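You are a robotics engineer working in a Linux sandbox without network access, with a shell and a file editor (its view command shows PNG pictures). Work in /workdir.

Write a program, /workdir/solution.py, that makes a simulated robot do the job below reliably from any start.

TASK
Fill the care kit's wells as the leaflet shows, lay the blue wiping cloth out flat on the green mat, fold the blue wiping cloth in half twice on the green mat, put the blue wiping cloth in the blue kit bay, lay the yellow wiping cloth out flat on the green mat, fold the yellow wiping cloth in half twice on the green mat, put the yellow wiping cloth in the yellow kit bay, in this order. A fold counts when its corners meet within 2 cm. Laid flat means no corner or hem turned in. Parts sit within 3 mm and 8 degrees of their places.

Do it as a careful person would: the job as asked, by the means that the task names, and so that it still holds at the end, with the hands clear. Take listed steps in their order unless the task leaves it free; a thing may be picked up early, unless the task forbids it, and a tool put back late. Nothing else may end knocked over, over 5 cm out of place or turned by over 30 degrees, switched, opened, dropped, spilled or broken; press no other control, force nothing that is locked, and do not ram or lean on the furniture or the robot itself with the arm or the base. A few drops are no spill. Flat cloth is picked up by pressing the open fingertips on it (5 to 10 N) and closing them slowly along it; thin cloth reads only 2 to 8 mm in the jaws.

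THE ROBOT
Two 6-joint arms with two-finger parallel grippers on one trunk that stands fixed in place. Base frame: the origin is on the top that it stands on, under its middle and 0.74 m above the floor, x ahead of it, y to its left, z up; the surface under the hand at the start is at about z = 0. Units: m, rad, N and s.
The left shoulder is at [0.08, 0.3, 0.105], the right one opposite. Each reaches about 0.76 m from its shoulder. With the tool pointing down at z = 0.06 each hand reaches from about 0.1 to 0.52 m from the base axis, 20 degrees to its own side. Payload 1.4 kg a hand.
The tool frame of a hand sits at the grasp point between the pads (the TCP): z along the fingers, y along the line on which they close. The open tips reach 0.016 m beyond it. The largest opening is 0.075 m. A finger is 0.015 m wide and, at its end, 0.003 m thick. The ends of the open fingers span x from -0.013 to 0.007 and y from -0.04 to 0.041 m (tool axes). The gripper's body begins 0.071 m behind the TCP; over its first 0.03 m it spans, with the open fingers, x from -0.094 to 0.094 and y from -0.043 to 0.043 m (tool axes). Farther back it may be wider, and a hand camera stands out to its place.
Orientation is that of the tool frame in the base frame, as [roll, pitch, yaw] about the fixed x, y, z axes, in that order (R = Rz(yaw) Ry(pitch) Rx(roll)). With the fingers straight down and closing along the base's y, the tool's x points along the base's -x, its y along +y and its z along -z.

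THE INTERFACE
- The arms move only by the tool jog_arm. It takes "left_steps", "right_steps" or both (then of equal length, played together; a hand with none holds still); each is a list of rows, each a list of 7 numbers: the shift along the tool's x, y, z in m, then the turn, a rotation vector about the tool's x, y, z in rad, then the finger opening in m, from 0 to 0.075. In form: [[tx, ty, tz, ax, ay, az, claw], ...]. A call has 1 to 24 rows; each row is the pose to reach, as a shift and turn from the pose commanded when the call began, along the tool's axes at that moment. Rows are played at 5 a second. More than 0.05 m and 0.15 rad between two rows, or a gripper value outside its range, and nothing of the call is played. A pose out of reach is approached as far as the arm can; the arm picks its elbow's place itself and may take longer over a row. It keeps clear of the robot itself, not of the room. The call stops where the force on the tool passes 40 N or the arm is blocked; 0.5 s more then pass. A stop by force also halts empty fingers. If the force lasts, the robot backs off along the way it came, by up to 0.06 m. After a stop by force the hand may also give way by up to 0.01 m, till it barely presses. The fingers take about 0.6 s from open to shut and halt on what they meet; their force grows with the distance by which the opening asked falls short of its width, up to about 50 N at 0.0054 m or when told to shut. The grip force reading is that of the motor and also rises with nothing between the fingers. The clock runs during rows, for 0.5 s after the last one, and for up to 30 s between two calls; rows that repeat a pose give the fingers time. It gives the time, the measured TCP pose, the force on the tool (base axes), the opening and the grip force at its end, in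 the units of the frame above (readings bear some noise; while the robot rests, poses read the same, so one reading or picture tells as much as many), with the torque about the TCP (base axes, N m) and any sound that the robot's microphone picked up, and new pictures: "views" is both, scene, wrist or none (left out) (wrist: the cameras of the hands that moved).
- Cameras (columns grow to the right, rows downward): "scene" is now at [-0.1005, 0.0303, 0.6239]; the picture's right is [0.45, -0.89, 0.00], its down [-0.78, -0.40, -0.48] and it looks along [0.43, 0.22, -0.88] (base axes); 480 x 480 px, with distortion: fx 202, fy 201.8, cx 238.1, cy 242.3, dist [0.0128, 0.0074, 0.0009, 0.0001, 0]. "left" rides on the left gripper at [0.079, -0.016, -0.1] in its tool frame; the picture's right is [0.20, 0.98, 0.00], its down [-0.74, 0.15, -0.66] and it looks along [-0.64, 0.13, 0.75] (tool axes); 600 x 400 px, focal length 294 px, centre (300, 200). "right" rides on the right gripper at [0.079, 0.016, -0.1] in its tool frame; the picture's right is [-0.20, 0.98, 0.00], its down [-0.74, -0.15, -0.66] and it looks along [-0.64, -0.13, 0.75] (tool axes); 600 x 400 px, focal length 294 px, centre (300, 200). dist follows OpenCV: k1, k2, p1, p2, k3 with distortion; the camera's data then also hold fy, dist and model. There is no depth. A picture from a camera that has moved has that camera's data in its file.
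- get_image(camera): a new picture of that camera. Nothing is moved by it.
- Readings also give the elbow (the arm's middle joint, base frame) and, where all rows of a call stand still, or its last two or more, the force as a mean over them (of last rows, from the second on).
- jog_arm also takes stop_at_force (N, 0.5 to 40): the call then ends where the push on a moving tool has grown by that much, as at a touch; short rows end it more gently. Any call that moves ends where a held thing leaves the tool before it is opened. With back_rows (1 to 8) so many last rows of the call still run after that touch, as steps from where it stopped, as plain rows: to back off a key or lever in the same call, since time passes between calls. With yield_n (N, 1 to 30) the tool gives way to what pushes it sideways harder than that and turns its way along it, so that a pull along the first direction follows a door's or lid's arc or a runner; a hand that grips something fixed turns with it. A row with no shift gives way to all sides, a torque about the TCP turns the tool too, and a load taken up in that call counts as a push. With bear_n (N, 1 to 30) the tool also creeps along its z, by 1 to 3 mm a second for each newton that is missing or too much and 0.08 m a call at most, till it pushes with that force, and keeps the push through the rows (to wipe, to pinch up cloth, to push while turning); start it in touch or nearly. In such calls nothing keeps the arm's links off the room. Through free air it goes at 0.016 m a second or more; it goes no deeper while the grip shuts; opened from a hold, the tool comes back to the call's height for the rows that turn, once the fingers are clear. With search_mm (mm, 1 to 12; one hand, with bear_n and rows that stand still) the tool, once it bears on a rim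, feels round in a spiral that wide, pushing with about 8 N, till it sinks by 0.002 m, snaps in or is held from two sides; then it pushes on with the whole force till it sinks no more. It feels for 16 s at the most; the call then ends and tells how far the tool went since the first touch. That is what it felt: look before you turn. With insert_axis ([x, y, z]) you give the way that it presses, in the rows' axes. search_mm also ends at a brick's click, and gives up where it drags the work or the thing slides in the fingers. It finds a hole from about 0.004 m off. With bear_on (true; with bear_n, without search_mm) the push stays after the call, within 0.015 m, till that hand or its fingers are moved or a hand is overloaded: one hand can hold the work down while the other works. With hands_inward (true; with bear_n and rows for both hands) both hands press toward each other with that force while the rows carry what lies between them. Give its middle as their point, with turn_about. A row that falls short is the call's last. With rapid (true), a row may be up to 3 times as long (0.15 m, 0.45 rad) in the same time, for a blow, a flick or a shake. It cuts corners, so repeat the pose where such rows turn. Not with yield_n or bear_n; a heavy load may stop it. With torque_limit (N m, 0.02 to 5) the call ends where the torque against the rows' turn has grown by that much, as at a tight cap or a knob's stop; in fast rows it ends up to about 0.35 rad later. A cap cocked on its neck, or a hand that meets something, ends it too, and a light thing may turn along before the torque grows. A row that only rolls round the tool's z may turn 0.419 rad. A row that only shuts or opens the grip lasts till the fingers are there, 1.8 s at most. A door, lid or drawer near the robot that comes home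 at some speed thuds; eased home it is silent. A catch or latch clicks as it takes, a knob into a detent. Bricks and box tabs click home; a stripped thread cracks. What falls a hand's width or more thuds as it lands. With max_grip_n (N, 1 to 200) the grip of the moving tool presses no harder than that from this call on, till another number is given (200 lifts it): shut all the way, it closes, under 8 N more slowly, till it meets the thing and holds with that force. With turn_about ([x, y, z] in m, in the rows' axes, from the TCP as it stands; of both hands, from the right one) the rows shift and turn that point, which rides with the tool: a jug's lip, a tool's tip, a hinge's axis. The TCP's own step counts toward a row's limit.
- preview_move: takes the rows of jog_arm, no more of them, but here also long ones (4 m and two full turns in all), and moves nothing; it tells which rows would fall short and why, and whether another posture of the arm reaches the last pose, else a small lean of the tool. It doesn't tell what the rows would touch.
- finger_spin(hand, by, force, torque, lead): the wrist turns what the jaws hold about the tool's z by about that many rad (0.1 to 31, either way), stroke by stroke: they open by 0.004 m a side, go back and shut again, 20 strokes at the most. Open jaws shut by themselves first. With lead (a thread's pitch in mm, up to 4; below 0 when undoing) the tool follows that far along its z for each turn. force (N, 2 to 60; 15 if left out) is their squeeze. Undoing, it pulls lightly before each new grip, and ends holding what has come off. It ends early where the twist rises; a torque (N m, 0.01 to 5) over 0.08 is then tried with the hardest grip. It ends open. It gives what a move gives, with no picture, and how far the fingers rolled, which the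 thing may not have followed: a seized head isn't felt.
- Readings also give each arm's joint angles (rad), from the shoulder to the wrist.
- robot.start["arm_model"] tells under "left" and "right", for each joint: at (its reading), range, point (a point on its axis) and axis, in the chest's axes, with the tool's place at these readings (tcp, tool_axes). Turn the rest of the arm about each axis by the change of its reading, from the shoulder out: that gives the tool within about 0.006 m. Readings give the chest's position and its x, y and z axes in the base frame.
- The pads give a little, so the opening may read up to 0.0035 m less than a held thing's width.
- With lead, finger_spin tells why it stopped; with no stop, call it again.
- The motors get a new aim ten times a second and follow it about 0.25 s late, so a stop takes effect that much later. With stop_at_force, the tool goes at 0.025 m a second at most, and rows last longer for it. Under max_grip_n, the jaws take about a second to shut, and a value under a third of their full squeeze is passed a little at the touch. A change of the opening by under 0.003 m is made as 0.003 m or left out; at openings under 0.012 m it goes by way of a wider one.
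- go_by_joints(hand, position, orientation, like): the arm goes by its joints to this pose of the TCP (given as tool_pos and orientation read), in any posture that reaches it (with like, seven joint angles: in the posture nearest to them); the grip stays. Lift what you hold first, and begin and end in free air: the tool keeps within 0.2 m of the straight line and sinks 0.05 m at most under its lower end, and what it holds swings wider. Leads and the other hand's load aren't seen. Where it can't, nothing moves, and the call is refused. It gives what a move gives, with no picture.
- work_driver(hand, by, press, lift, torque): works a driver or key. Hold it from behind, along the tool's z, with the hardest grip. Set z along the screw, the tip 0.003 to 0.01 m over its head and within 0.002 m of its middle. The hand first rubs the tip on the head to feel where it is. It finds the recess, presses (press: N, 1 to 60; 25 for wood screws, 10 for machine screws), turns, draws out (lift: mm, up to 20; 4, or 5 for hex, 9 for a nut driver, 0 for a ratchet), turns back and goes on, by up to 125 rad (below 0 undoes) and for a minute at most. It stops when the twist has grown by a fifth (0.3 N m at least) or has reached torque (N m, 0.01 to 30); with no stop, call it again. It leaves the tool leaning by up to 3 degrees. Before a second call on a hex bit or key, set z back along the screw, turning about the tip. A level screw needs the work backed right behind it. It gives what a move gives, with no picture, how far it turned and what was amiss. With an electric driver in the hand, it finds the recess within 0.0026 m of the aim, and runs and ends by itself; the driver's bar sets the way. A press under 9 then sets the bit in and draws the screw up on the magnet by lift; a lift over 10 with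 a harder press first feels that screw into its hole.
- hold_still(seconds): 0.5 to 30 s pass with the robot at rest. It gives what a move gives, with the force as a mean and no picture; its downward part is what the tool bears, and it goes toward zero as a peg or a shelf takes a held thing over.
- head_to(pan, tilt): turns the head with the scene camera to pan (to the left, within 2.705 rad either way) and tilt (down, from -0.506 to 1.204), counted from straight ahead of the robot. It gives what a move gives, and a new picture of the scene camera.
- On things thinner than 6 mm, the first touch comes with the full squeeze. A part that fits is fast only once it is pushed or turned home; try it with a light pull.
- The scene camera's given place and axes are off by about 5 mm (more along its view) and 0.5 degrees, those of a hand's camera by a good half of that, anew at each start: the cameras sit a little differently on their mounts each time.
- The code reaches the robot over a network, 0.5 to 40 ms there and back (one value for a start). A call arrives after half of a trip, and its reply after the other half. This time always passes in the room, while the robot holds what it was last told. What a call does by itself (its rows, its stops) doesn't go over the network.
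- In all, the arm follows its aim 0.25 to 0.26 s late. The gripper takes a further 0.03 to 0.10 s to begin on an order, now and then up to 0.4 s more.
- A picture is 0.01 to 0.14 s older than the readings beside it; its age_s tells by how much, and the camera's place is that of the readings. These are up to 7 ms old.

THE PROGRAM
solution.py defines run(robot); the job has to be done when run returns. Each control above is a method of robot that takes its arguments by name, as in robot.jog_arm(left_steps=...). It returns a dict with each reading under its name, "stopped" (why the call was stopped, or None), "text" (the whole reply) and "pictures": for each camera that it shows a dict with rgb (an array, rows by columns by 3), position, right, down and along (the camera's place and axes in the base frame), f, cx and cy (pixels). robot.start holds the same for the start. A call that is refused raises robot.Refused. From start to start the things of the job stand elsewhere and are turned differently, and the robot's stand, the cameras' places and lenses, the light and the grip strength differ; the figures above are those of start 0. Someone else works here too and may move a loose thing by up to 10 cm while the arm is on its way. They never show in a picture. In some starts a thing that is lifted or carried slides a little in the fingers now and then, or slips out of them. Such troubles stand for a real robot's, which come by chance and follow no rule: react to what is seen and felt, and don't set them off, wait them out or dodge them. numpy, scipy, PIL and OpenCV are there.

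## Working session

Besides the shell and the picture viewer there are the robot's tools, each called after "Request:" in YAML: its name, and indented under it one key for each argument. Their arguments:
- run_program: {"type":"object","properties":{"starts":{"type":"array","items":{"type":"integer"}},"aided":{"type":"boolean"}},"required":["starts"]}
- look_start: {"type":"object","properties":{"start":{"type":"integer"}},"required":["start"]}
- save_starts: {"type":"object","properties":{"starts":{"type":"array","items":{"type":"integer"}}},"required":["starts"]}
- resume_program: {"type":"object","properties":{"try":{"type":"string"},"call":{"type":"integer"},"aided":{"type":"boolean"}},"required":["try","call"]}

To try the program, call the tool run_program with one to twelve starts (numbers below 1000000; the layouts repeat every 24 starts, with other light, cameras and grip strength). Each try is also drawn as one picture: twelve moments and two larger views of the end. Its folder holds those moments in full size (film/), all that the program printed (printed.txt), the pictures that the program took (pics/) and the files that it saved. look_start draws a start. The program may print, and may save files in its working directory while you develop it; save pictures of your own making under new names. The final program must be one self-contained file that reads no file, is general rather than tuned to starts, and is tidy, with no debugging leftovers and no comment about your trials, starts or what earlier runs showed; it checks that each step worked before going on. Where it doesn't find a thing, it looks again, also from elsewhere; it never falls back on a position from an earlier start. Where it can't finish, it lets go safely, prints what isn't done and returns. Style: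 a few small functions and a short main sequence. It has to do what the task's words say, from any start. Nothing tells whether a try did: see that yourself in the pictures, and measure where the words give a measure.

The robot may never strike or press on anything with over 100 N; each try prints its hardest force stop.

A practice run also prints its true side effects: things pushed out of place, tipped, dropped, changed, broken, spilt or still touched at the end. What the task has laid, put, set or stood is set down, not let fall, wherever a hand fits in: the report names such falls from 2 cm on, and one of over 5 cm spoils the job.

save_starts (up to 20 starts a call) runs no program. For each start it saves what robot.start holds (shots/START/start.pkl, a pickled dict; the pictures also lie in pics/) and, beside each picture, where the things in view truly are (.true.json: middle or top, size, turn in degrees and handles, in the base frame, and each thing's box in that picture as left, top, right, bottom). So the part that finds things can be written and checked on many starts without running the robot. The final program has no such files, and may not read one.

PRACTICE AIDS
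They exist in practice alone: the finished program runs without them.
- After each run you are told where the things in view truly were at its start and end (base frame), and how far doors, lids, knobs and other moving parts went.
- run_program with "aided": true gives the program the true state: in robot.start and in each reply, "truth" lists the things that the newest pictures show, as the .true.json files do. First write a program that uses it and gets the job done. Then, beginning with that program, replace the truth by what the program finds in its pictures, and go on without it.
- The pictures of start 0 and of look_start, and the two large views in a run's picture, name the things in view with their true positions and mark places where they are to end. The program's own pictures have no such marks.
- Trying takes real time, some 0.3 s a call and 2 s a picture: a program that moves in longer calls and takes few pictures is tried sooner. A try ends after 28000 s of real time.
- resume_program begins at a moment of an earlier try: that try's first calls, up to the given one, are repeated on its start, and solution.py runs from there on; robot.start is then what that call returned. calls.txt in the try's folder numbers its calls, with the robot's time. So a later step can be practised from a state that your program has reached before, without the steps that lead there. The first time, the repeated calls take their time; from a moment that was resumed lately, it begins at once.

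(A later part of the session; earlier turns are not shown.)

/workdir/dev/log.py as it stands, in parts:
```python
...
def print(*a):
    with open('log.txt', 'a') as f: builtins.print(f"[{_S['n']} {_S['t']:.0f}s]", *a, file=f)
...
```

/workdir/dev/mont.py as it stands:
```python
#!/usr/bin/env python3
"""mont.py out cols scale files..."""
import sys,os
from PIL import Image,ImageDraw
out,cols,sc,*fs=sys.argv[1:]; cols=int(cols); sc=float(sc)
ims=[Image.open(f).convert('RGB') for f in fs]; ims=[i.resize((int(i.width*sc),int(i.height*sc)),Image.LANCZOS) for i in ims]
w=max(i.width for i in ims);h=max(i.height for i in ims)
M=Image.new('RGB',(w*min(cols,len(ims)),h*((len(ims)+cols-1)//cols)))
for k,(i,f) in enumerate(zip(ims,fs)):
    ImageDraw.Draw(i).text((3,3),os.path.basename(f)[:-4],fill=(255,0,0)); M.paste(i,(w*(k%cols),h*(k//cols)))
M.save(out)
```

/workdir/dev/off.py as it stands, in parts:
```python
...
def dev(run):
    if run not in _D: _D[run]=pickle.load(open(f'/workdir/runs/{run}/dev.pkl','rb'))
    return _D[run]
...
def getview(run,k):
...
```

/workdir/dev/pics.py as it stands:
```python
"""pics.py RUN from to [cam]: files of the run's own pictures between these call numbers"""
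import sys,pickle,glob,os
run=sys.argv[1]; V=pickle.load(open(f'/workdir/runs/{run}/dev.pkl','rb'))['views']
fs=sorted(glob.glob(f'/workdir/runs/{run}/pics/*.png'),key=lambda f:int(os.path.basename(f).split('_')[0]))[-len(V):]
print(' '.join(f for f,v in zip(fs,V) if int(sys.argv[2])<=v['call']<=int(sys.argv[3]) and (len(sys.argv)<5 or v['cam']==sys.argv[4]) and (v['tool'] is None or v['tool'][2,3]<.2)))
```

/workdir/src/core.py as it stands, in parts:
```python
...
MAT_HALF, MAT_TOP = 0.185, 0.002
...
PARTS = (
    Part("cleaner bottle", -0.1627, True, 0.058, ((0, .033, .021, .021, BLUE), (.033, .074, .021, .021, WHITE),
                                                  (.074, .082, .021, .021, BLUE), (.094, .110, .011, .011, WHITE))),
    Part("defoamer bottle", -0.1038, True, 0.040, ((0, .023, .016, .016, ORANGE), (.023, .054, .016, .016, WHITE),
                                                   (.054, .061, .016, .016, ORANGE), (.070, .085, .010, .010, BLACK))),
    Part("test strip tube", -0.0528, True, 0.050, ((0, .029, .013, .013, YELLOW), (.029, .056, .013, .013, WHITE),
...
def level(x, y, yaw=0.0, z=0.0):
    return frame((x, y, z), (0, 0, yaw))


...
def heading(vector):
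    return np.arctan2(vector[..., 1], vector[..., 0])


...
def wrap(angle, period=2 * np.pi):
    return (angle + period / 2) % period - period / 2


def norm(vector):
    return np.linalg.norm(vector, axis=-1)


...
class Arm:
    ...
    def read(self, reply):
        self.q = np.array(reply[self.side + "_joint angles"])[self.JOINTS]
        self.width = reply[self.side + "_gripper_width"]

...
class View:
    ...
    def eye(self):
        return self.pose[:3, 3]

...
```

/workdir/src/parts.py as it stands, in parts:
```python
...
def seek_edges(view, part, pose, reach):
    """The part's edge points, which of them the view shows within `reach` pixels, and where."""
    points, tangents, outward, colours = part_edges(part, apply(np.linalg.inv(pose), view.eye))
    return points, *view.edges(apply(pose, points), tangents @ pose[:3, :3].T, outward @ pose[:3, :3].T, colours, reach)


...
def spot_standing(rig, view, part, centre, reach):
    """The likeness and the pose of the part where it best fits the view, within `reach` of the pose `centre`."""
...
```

```bash
cd /workdir && awk '/hand brush/{f=1} /CLOTH/{exit} f{print}' runs/040_start0/log.txt | cut -c1-150 | head -48; echo; awk '/cleaner/{f=1} /defoamer/{exit} f{print}' runs/040_start8/log.txt | cut -c1-150 | head -44; tail -12 runs/040_start0/printed.txt | cut -c1-300
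```

```text
[140 185s] PLAN hand brush [0.4301 0.1092] [((23.0), (38.0)), ((1.0), (38.0))]
[149 197s]  took 0.0558 vs truth [ 1.   0.1 -0. ] tilt 0.1/0 yaw 108/112.0
[151 202s]  held v 31 slid [-0.  0.  0.] [0. 0. 0.] 0.02 shot [ 0.4  0.1 -0.1] [ 0. -0.  0.] vs truth [ 2.8 -0.4  0.4] tilt 0.6/1 yaw 90/94.0
[152 203s]     foot [-2.6  0.3 22.1] [0.5 0. ] [0.9, -0.3, -0.1] 0.0558
[153 204s]     foot [-0.9  0.1 20.4] [ 0.2 -0.1] [-1.7, -2.3, -0.7] 0.0558
[154 205s]     foot [ 1.3 -2.  21.1] [ 0.2 -0. ] [-6.0, -8.2, -2.4] 0.0558
[155 206s]     foot [-0.4  1.5 23.3] [-0.3 -0.1] [4.6, 5.4, 1.1] 0.0558
[156 206s]     foot [ 0.2  0.  22. ] [0.2 0. ] [-2.8, -3.7, -1.2] 0.0558
[157 207s]     foot [ 0.6  1.7 17.6] [-0.5 -0.3] [-2.2, -3.0, 1.6] 0.0558
[158 209s]     foot [ 2.8  0.  19.2] [-0.6  0.1] [1.4, 3.7, 5.1] 0.0558
[159 211s]     foot [ 2.4  1.7 18.6] [-0.6  0.2] [0.0, 2.4, 3.5] 0.0558
[160 213s]     foot [-0.2  2.3 17.2] [-0.8  0.2] [-2.9, -4.3, 2.0] 0.0558
[161 214s]     foot [ 1.1  1.3 17.5] [-1.1 -0.1] [1.7, 2.4, 2.8] 0.0558
[162 216s]     foot [ 2.7  0.5 17.4] [-1.  -0.3] [1.0, 2.0, 6.2] 0.0558
[163 218s]     foot [ 2.8 -0.3 18.4] [-1.  -0.2] [0.2, 1.7, 4.2] 0.0558
[164 219s]     foot [-2.9 -0.4 25.3] [0.3 0.2] [-3.4, -3.2, -1.8] 0.0558
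[165 219s]  held v 32 slid [-0.  0.  0.] [0. 0. 0.] 0.0 shot [ 0.1 -0.1  0.1] [-0.  0.  0.] vs truth [ 1.   0.  -0.1] tilt 0.5/1 yaw 90/93.0
[166 220s]     foot [-2.1  0.  20.3] [0.3 0.2] [1.5, 3.2, 0.9] 0.0558
[167 221s]     foot [-1.2 -1.  21.9] [0.3 0.2] [-1.1, -2.3, -1.3] 0.0558
[168 222s]     foot [ 0.2 -0.6 23.6] [ 0.2 -0. ] [4.1, 5.8, 0.5] 0.0558
[169 222s]     foot [-0.8  2.4 21.3] [-0.  -0.1] [-2.3, -1.7, -1.1] 0.0558
[170 223s]     foot [-0.1  2.5 22. ] [-0.3 -0.3] [2.7, 3.6, 0.1] 0.0558
[171 224s]     foot [ 2.3  0.8 17.6] [-0.9 -0.2] [1.0, 5.4, 5.8] 0.0558
[172 226s]     foot [ 3.3 -0.  19.1] [-0.8 -0.1] [0.3, 1.9, 4.7] 0.0558
[173 228s]     foot [ 2.   1.3 18.7] [-0.9  0.1] [1.7, 2.3, 4.0] 0.0558
[174 230s]     foot [ 0.9  2.2 17.9] [-1.1 -0.1] [0.4, 2.6, 3.5] 0.0558
[175 231s]     foot [ 2.   1.1 18.5] [-1.5 -0.5] [2.6, 4.0, 2.4] 0.0558
[176 233s]     foot [ 1.8  1.1 17.6] [-1.4 -0.6] [0.7, 3.1, 4.0] 0.0558
[177 235s]     foot [ 2.3 -0.4 18.3] [-1.  -0.5] [-5.6, -5.1, 0.8] 0.0558
[178 236s]     foot [-1.2 -1.3 27.2] [-0.1  0.2] [-1.0, -2.7, -0.9] 0.0558
[179 241s]     foot [ -50.7 -589.4   19.8] [ 1.2 -0.5] [-0.7, 0.8, -0.1] 0.0558
[180 241s]  held v 33 slid [-0.  0.  0.] [0. 0. 0.] 0.24 shot [ 0.8 -0.3  0. ] [-0.  -0.   0.1] vs truth [ 1.3  0.  -0.1] tilt 1.3/1 yaw 108/111.0
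[181 243s]     foot [ -49.7 -589.6   -2.4] [ 0.5 -0.1] [-0.8, 0.9, 2.0] 0.0558
[182 244s]     foot [ -49.4 -589.1   -1.8] [ 0.5 -0.1] [0.3, -0.9, -0.3] 0.0558
[183 245s]     foot [ -49.6 -588.9   -2.2] [ 0.5 -0.1] [1.2, -0.3, 0.2] 0.0637
[184 246s]     foot [ -50.4 -587.    36.1] [ 0.9 -0.4] [0.1, -1.3, -0.7] 0.0637
[187 252s] survey missing []
[187 252s] PLAN hand brush [0.4279 0.1101] [((23.0), (38.0)), ((1.0), (38.0))]
[195 263s]  took 0.0565 vs truth [-0.  -0.1  0.2] tilt 0.2/0 yaw 127/121.0
[197 269s]  held v 37 slid [ 0.  0. -0.] [-0. -0.  0.] 0.05 shot [-0.6  0.2 -0.6] [ 0.1  0.  -0. ] vs truth [-0.1  0.3  1.8] tilt 0.9/1 yaw 90/84.0
[198 270s]     foot [-1.   0.7 21.1] [0.6 0.2] [2.7, 3.5, 2.3] 0.0562
[199 270s]     foot [-0.2 -0.1 19.9] [0.3 0.3] [2.4, 1.5, 1.2] 0.0562
[200 271s]     foot [-0.4  0.  20.4] [ 0.1 -0.1] [1.6, 1.9, -1.0] 0.0562
[201 272s]     foot [-0.6 -0.5 20.8] [0.2 0.1] [-0.4, -1.1, -2.8] 0.0562
[202 273s]     foot [-0.2 -1.  21. ] [0.1 0.2] [-4.5, -5.7, -1.9] 0.0562
[203 274s]     foot [-0.3  1.9 18.9] [-0.7 -0.5] [1.8, 3.0, 3.5] 0.0562
[204 276s]     foot [ 3.8  2.1 20.1] [-1.  -0.6] [1.7, 2.9, 3.0] 0.0562
[205 277s]     foot [ 3.8  2.7 19.9] [-1.1 -0.4] [1.2, 0.9, 2.5] 0.0562

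[17 24s] PLAN cleaner bottle [0.2394 0.3202] [((40.0), (12.0)), ((80.0), (12.0))]
[23 33s]  took 0.0412 vs truth [ 0.8  1.6 -0.4] tilt 0.5/0
[25 37s]  held v 9 slid [0. 0. 0.] [-0.  0.  0.] 0.21 shot [-0.6 -0.2 -0.5] [ 0.   0.1 -0.1] vs truth [ 0.8 -0.7 -0.1] tilt 1.4/2
[26 38s]     foot [-1.5 -1.4 20.1] [0.4 0.2] [0.4, 1.7, -1.2] 0.0412
[27 39s]     foot [-2.2 -3.  20.3] [0.5 0.6] [0.4, -1.0, -2.4] 0.0412
[28 40s]     foot [-0.2 -0.1 22.9] [0.1 0.1] [0.4, 2.0, -1.8] 0.0412
[29 41s]     foot [ 1.8  4.3 14. ] [-0.3 -0.8] [0.0, 2.6, 2.7] 0.041
[30 42s]     foot [ 2.5  4.1 13.4] [-0.5 -1.8] [0.0, 2.6, 8.4] 0.041
[31 44s]     foot [ 2.4  3.  14. ] [-0.1 -0.5] [-0.4, 2.5, 2.9] 0.041
[32 45s]     foot [ 1.1  3.7 13.2] [-0.5 -1.7] [-0.4, 1.0, 8.7] 0.041
[33 47s]     foot [ 1.   3.2 14.6] [-0.2 -0.5] [0.6, 2.2, 4.3] 0.041
[34 48s]     foot [ 0.8  3.3 13.1] [-0.4 -1.6] [0.6, 4.1, 7.3] 0.041
[35 50s]     foot [-0.3  3.6 14.5] [-0.  -0.4] [1.3, 3.4, 3.0] 0.041
[36 52s]     foot [ 0.6  3.9 13.5] [-0.5 -1.9] [-0.1, 0.2, 8.3] 0.041
[37 54s]     foot [ 1.4  3.1 14.2] [-0.3 -0.8] [1.9, 3.8, 4.9] 0.041
[38 55s]     foot [ 1.4  4.5 13.5] [-0.7 -2.1] [-0.3, 1.1, 9.0] 0.041
[39 57s]     foot [-0.2  3.1 13.9] [-0.3 -1.2] [0.4, 2.4, 3.6] 0.041
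[40 58s]     foot [ 0.1  5.  13.3] [-0.8 -2.5] [-0.5, -1.6, 7.6] 0.041
[41 60s]     foot [ 2.3  3.5 14.5] [-0.3 -1. ] [0.8, 3.5, 5.2] 0.041
[42 61s]     foot [ 0.7  4.1 12.9] [-0.6 -2. ] [0.4, 1.3, 10.2] 0.041
[43 63s]     foot [ 0.8  3.5 23.7] [-0.1 -0.4] [0.5, 0.4, -2.1] 0.041
[44 63s]  held v 10 slid [ 4.3  0.2 13.7] [-0.   3.7  0. ] 0.29 shot [0.3 0.2 0. ] [ 0. -0.  0.] vs truth [ 0.6  1.7 -0.8] tilt 3.1/1
[45 64s]     foot [ 0.3 -0.4 16.8] [0.1 0.5] [0.9, 3.2, -1.1] 0.041
[46 64s]     foot [-0.4 -1.4 18.4] [0.  0.6] [0.1, -2.1, -2.6] 0.041
[47 65s]     foot [-0.5 -2.7 21. ] [0.3 0.4] [0.1, 0.0, -1.5] 0.041
[48 66s]     foot [-0.8  0.1 23.8] [-0.1 -0.2] [2.6, 5.0, 1.3] 0.041
[49 67s]     foot [-0.7  1.3 23.2] [ 0.1 -0.4] [0.3, 0.3, -0.2] 0.041
[50 68s]     foot [ 0.   0.7 10.8] [-0.1 -0.3] [-0.4, 0.9, -0.8] 0.041
[51 69s]     foot [-0.5  0.1 -0.8] [-0.  -0.3] [0.9, -1.0, 1.8] 0.041
[52 70s]     foot [-0.9 -0.6 -0.5] [-0.1 -0.1] [-1.2, -1.5, -0.6] 0.041
[53 71s]     foot [-0.4 -0.2 -0.7] [-0.  -0.3] [-0.1, 1.3, 0.6] 0.049
[54 72s]     foot [-1.3 -1.5 69.2] [-0.1 -0.3] [-1.1, -4.3, -3.2] 0.049
[65 87s] survey missing []
```

```bash
cd /workdir && cat dev/off.py; python3 dev/mont.py tmp/a.png 3 0.85 $(python3 dev/pics.py 040_start0 141 152) $(python3 dev/pics.py 040_start0 188 198) $(python3 dev/pics.py 040_start1 144 156)
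```

```text
"""offline helper: exec this; views(run) rebuilds the registered views of a dev run"""
import sys,glob,pickle,json,os,time
sys.path.insert(0,'/workdir/dev'); from viz import *
exec(''.join(open(f'/workdir/src/{n}.py').read() for n in ('core','parts','cloth') if os.path.exists(f'/workdir/src/{n}.py')))
np.set_printoptions(suppress=True,linewidth=200,precision=3)
_D={}
def dev(run):
    if run not in _D: _D[run]=pickle.load(open(f'/workdir/runs/{run}/dev.pkl','rb'))
    return _D[run]
class FakeArm: base=np.array([.06,.3,0])
def getview(run,k):
    d=dev(run); m=d['views'][k]; k=m['k']
    fs=sorted(glob.glob(f'/workdir/runs/{run}/pics/*.png'),key=lambda f:int(os.path.basename(f).split('_')[0]))[-len(d['views']):]
    f=fs[k]; assert m['cam'] in f,(f,m['cam'])
    j=json.load(open(f[:-4]+'.json')); P=m['pose']
    pic=dict(rgb=cv2.imread(f)[...,::-1],f=m['focal'][0],fy=m['focal'][1],cx=m['centre'][0]+.5,cy=m['centre'][1]+.5,position=P[:3,3],right=P[:3,0],down=P[:3,1],along=P[:3,2])
    if 'dist' in j: pic['dist']=j['dist']
    v=View(pic); v.labels[np.unpackbits(m['hidden']).reshape(v.labels.shape)>0]=HIDDEN; v.meta=m; v.file=f
    class G: mat=m['mat']; tray=m['tray']; left=FakeArm
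    v.rig=G; v.W=level(.335,.25)@np.linalg.inv(m['mat'])
    return v
def dots(im,px,c,s=1,r=1):
    for p in np.reshape(px,(-1,2)): cv2.circle(im,(int(round((p[0]+.5)*s-.5)),int(round((p[1]+.5)*s-.5))),r,c,-1)
def crop_part(v,part,pose,s=3,R=100):
    im=cv2.resize(v.rgb,None,fx=s,fy=s,interpolation=cv2.INTER_CUBIC).clip(0,255).astype(np.uint8); lb=cv2.resize(PAL[v.labels],None,fx=s,fy=s,interpolation=cv2.INTER_NEAREST)
    pts,found,px,n=seek_edges(v,part,pose,3)
    dots(im,v.project(apply(pose,pts)),(255,0,0),s,2); dots(im,px,(0,255,255),s,2)
    c=v.project(apply(pose,UP*part.bands[-1][1]/2))*s
    return [cv2.getRectSubPix(i,(2*R*s*3//4,2*R*s*3//4),tuple(map(float,c))) for i in (im,lb)]
```

View /workdir/tmp/a.png

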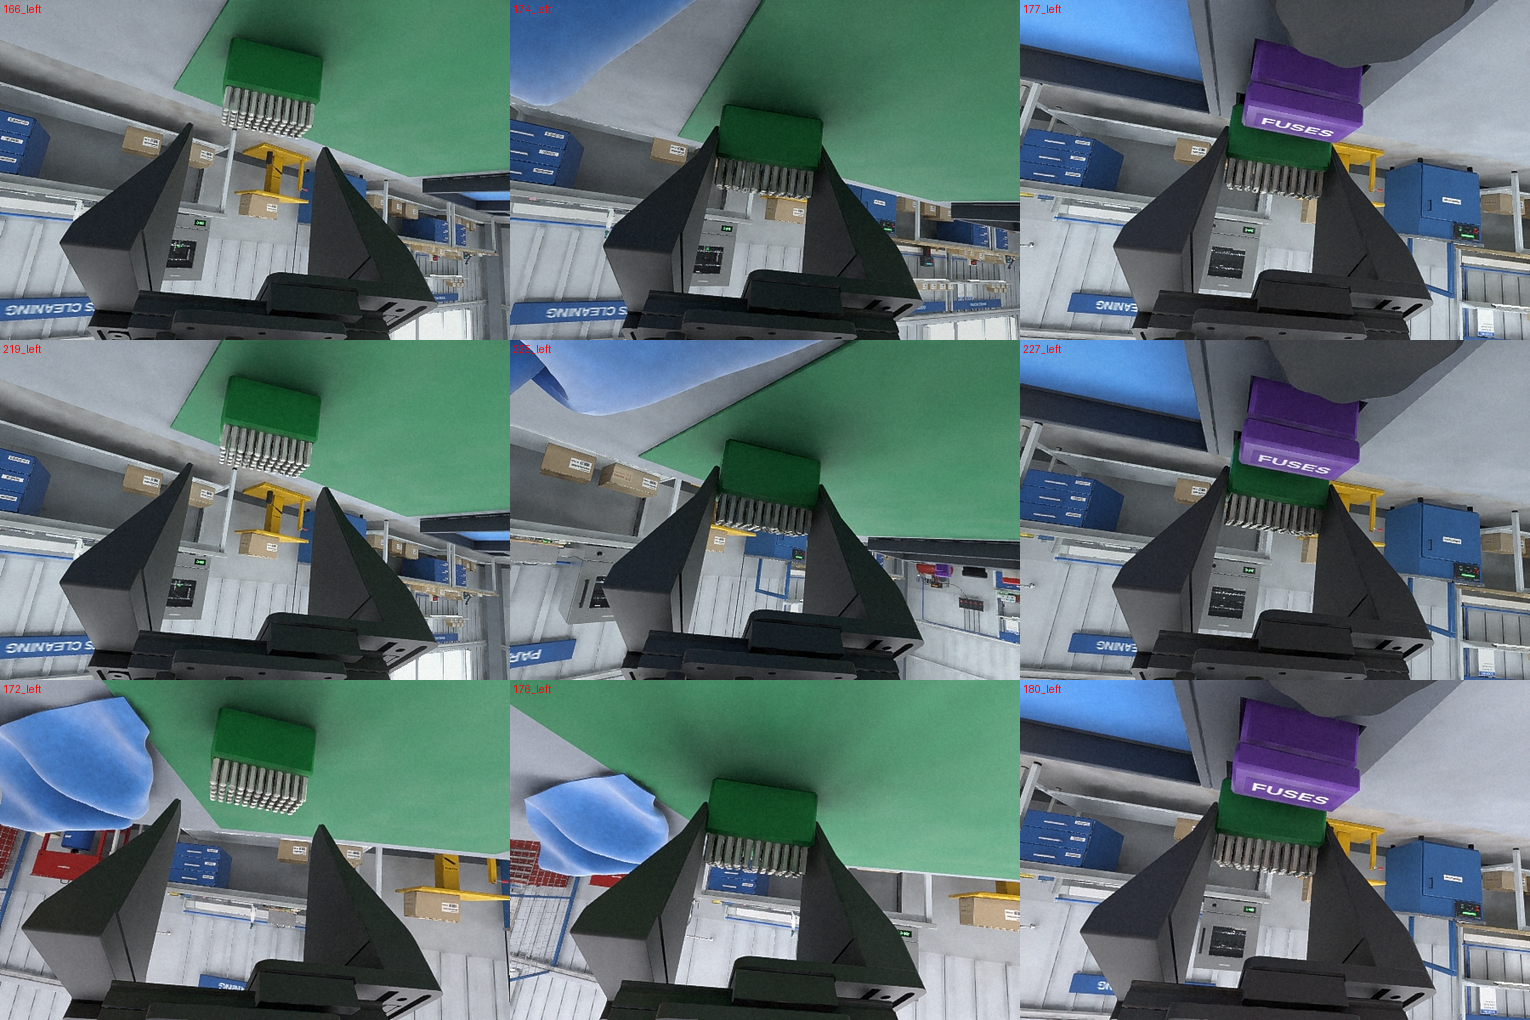

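```bash
cd /workdir && cat > tmp/yaw.py <<'E'
exec(open('/workdir/dev/off.py').read())
for run in sorted(os.path.basename(p) for p in glob.glob('/workdir/runs/040*')+glob.glob('/workdir/runs/010*')):
    L=open(f'/workdir/runs/{run}/log.txt').read().split('\n')
    for part in PARTS[5:]:
        for l in L:
            if 'PLAN '+part.name in l:
                c=int(l[1:].split()[0]); V=dev(run)['views']; k=max(v['k'] for v in V if v['call']<=c); out=[]
                for kk in (k,k+1,k+2):
                    if kk>=len(V): continue
                    v=getview(run,kk); t=[o for o in v.meta['truth'] if o['name']==part.name]
                    if not t: out.append('-'); continue
                    t=t[0]; P=np.linalg.inv(v.W)@level(*t['centre'][:2],np.radians(t['yaw']),MAT_TOP)
                    s,f=spot_standing(v.rig,v,part,P,.02)
                    if f is None: out.append('none'); continue
                    out.append(f"z{v.eye[2]:.2f} s{s:.2f} dyaw {np.degrees(wrap(heading(f[:,0])-heading(P[:,0]),np.pi)):5.1f} d{norm((f-P)[:2,3])*1000:4.1f} e{seek_edges(v,part,f,1)[1].mean():.2f}")
                print(run,part.name[:4],' | '.join(out))
E
python3 tmp/yaw.py
```

```text
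010_start0 fuse z0.34 s0.93 dyaw   6.9 d 1.0 e0.57 | z0.13 s0.94 dyaw   1.1 d 1.5 e0.62 | z0.09 s0.82 dyaw   8.7 d 4.7 e0.34
010_start0 hand z0.34 s0.97 dyaw  -0.5 d 2.4 e0.44 | z0.11 s0.92 dyaw  -3.2 d 2.6 e0.29 | z0.07 s0.82 dyaw   4.8 d 3.1 e0.29
010_start0 hand z0.34 s0.92 dyaw   1.4 d 2.9 e0.46 | z0.11 s0.86 dyaw   2.9 d 2.8 e0.44 | z0.35 s0.99 dyaw   1.2 d 2.7 e0.47
010_start0 hand z0.35 s0.99 dyaw   1.2 d 2.7 e0.47 | z0.11 s0.87 dyaw  33.5 d 4.2 e0.12 | z0.07 s0.74 dyaw   2.5 d19.1 e0.16
010_start1 fuse z0.34 s0.91 dyaw  -7.7 d 1.3 e0.60 | z0.13 s0.89 dyaw   3.5 d 1.5 e0.58 | z0.09 s0.82 dyaw  -4.5 d 0.9 e0.30
010_start1 hand z0.34 s0.95 dyaw   1.2 d 2.0 e0.56 | z0.11 s0.89 dyaw  -2.1 d 0.8 e0.45 | z0.07 s0.79 dyaw  33.1 d 3.1 e0.19
010_start3 fuse z0.34 s0.91 dyaw  -2.4 d 1.1 e0.65 | z0.13 s0.92 dyaw  -0.1 d 1.8 e0.73 | z0.09 s0.81 dyaw  -3.2 d 0.4 e0.32
010_start3 hand z0.34 s1.00 dyaw  -0.2 d 2.2 e0.68 | z0.11 s0.90 dyaw   0.4 d 1.7 e0.53 | z0.07 s0.82 dyaw   2.8 d 2.7 e0.27
010_start6 fuse z0.34 s0.85 dyaw  -4.1 d 0.8 e0.72 | z0.13 s1.00 dyaw  -0.1 d 2.1 e0.56 | z0.10 s0.94 dyaw   0.3 d 2.7 e0.31
010_start6 hand z0.35 s1.00 dyaw   1.9 d 1.9 e0.46 | z0.11 s0.83 dyaw  -1.2 d 2.2 e0.28 | z0.07 s0.59 dyaw   5.4 d 7.8 e0.03
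010_start7 fuse z0.32 s0.91 dyaw  -5.6 d 1.4 e0.49 | z0.12 s0.92 dyaw  -0.3 d 1.2 e0.56 | z0.09 s0.68 dyaw   7.2 d15.0 e0.14
010_start7 hand z0.32 s1.00 dyaw   0.3 d 1.3 e0.42 | z0.10 s0.85 dyaw  -0.2 d 2.3 e0.56 | z0.06 s0.63 dyaw   4.5 d21.6 e0.18
040_start0 fuse z0.34 s0.93 dyaw   6.4 d 1.2 e0.63 | z0.12 s0.95 dyaw   1.0 d 1.0 e0.55 | z0.09 s0.84 dyaw   8.2 d 4.1 e0.31
040_start0 hand z0.34 s0.92 dyaw  -0.3 d 2.6 e0.41 | z0.10 s0.87 dyaw   0.9 d 3.0 e0.53 | z0.06 s0.81 dyaw  -0.8 d 4.5 e0.21
040_start0 hand z0.34 s0.91 dyaw   0.8 d 2.1 e0.44 | z0.10 s0.87 dyaw -16.3 d 5.8 e0.25 | z0.06 s0.79 dyaw  21.0 d11.0 e0.19
040_start0 hand z0.35 s0.94 dyaw  -0.5 d 2.8 e0.49 | z0.10 s0.90 dyaw   0.5 d 2.6 e0.47 | z0.06 s0.83 dyaw   1.0 d 1.3 e0.37
040_start1 fuse z0.34 s0.87 dyaw  -8.7 d 1.2 e0.51 | z0.12 s0.90 dyaw   0.1 d 1.5 e0.61 | z0.09 s0.72 dyaw  -2.2 d 9.4 e0.16
040_start1 hand z0.34 s0.96 dyaw  -0.7 d 1.7 e0.65 | z0.10 s0.90 dyaw   0.1 d 2.0 e0.50 | z0.06 s0.84 dyaw  -2.3 d 3.0 e0.21
040_start1 hand z0.34 s0.98 dyaw  -0.0 d 1.3 e0.60 | z0.10 s0.90 dyaw  -0.0 d 2.7 e0.53 | z0.06 s0.78 dyaw  37.3 d 4.1 e0.13
040_start11 fuse z0.22 s1.00 dyaw   1.4 d 1.2 e0.64 | z0.12 s0.90 dyaw  -0.6 d 2.5 e0.58 | z0.09 s0.49 dyaw   4.2 d12.6 e0.11
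040_start11 hand z0.23 s0.86 dyaw   0.3 d 2.7 e0.57 | z0.10 s0.51 dyaw   7.2 d12.9 e0.31 | z0.06 s0.82 dyaw   3.1 d 3.3 e0.31
040_start2 fuse z0.34 s0.86 dyaw  -5.8 d 0.7 e0.62 | z0.12 s0.86 dyaw   0.5 d 2.5 e0.67 | z0.08 s0.85 dyaw   7.2 d 3.2 e0.27
040_start2 hand z0.34 s0.99 dyaw  -0.7 d 2.6 e0.75 | z0.10 s0.90 dyaw   0.4 d 2.1 e0.52 | z0.06 s0.89 dyaw  25.0 d11.2 e0.10
040_start4 fuse z0.32 s0.90 dyaw  -3.3 d 0.5 e0.64 | z0.11 s0.93 dyaw   0.6 d 1.1 e0.66 | z0.08 s0.85 dyaw   2.0 d 1.8 e0.31
040_start4 hand z0.32 s0.97 dyaw  -2.3 d 2.8 e0.66 | z0.10 s0.88 dyaw   0.8 d 1.9 e0.48 | z0.06 s0.84 dyaw -10.8 d 1.6 e0.24
040_start5 fuse z0.34 s0.88 dyaw  75.5 d 8.3 e0.30 | z0.12 s0.77 dyaw  88.0 d 8.5 e0.19 | z0.34 s0.50 dyaw  77.3 d10.5 e0.27
040_start5 fuse z0.32 s0.92 dyaw -67.5 d 7.0 e0.32 | z0.12 s0.69 dyaw   0.1 d10.4 e0.40 | z0.34 s0.91 dyaw  78.6 d 9.0 e0.31
040_start5 fuse z0.34 s0.91 dyaw  78.6 d 9.0 e0.31 | z0.12 s0.45 dyaw  73.3 d 7.7 e0.03 | z0.34 s0.99 dyaw -89.0 d 9.7 e0.50
040_start5 hand z0.34 s0.93 dyaw  -1.1 d 2.1 e0.47 | z0.10 s0.88 dyaw  -8.5 d 1.8 e0.34 | z0.06 s0.80 dyaw   2.3 d 3.2 e0.23
040_start8 fuse z0.35 s1.00 dyaw  -0.6 d 1.0 e0.65 | z0.12 s0.90 dyaw  -1.6 d 2.8 e0.64 | z0.08 s0.83 dyaw  -5.9 d 1.7 e0.30
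040_start8 hand z0.35 s0.97 dyaw   0.3 d 2.4 e0.54 | z0.10 s0.92 dyaw  -0.6 d 2.4 e0.50 | z0.06 s0.82 dyaw   5.3 d 3.2 e0.32
040_start9 fuse z0.34 s0.92 dyaw  -8.0 d 1.1 e0.56 | z0.12 s1.00 dyaw   0.3 d 1.9 e0.62 | z0.09 s0.97 dyaw   0.1 d 3.4 e0.32
040_start9 hand z0.34 s0.96 dyaw   1.0 d 2.3 e0.46 | z0.10 s0.71 dyaw  15.5 d 4.7 e0.05 | z0.06 s0.84 dyaw   0.9 d 6.3 e0.29
```

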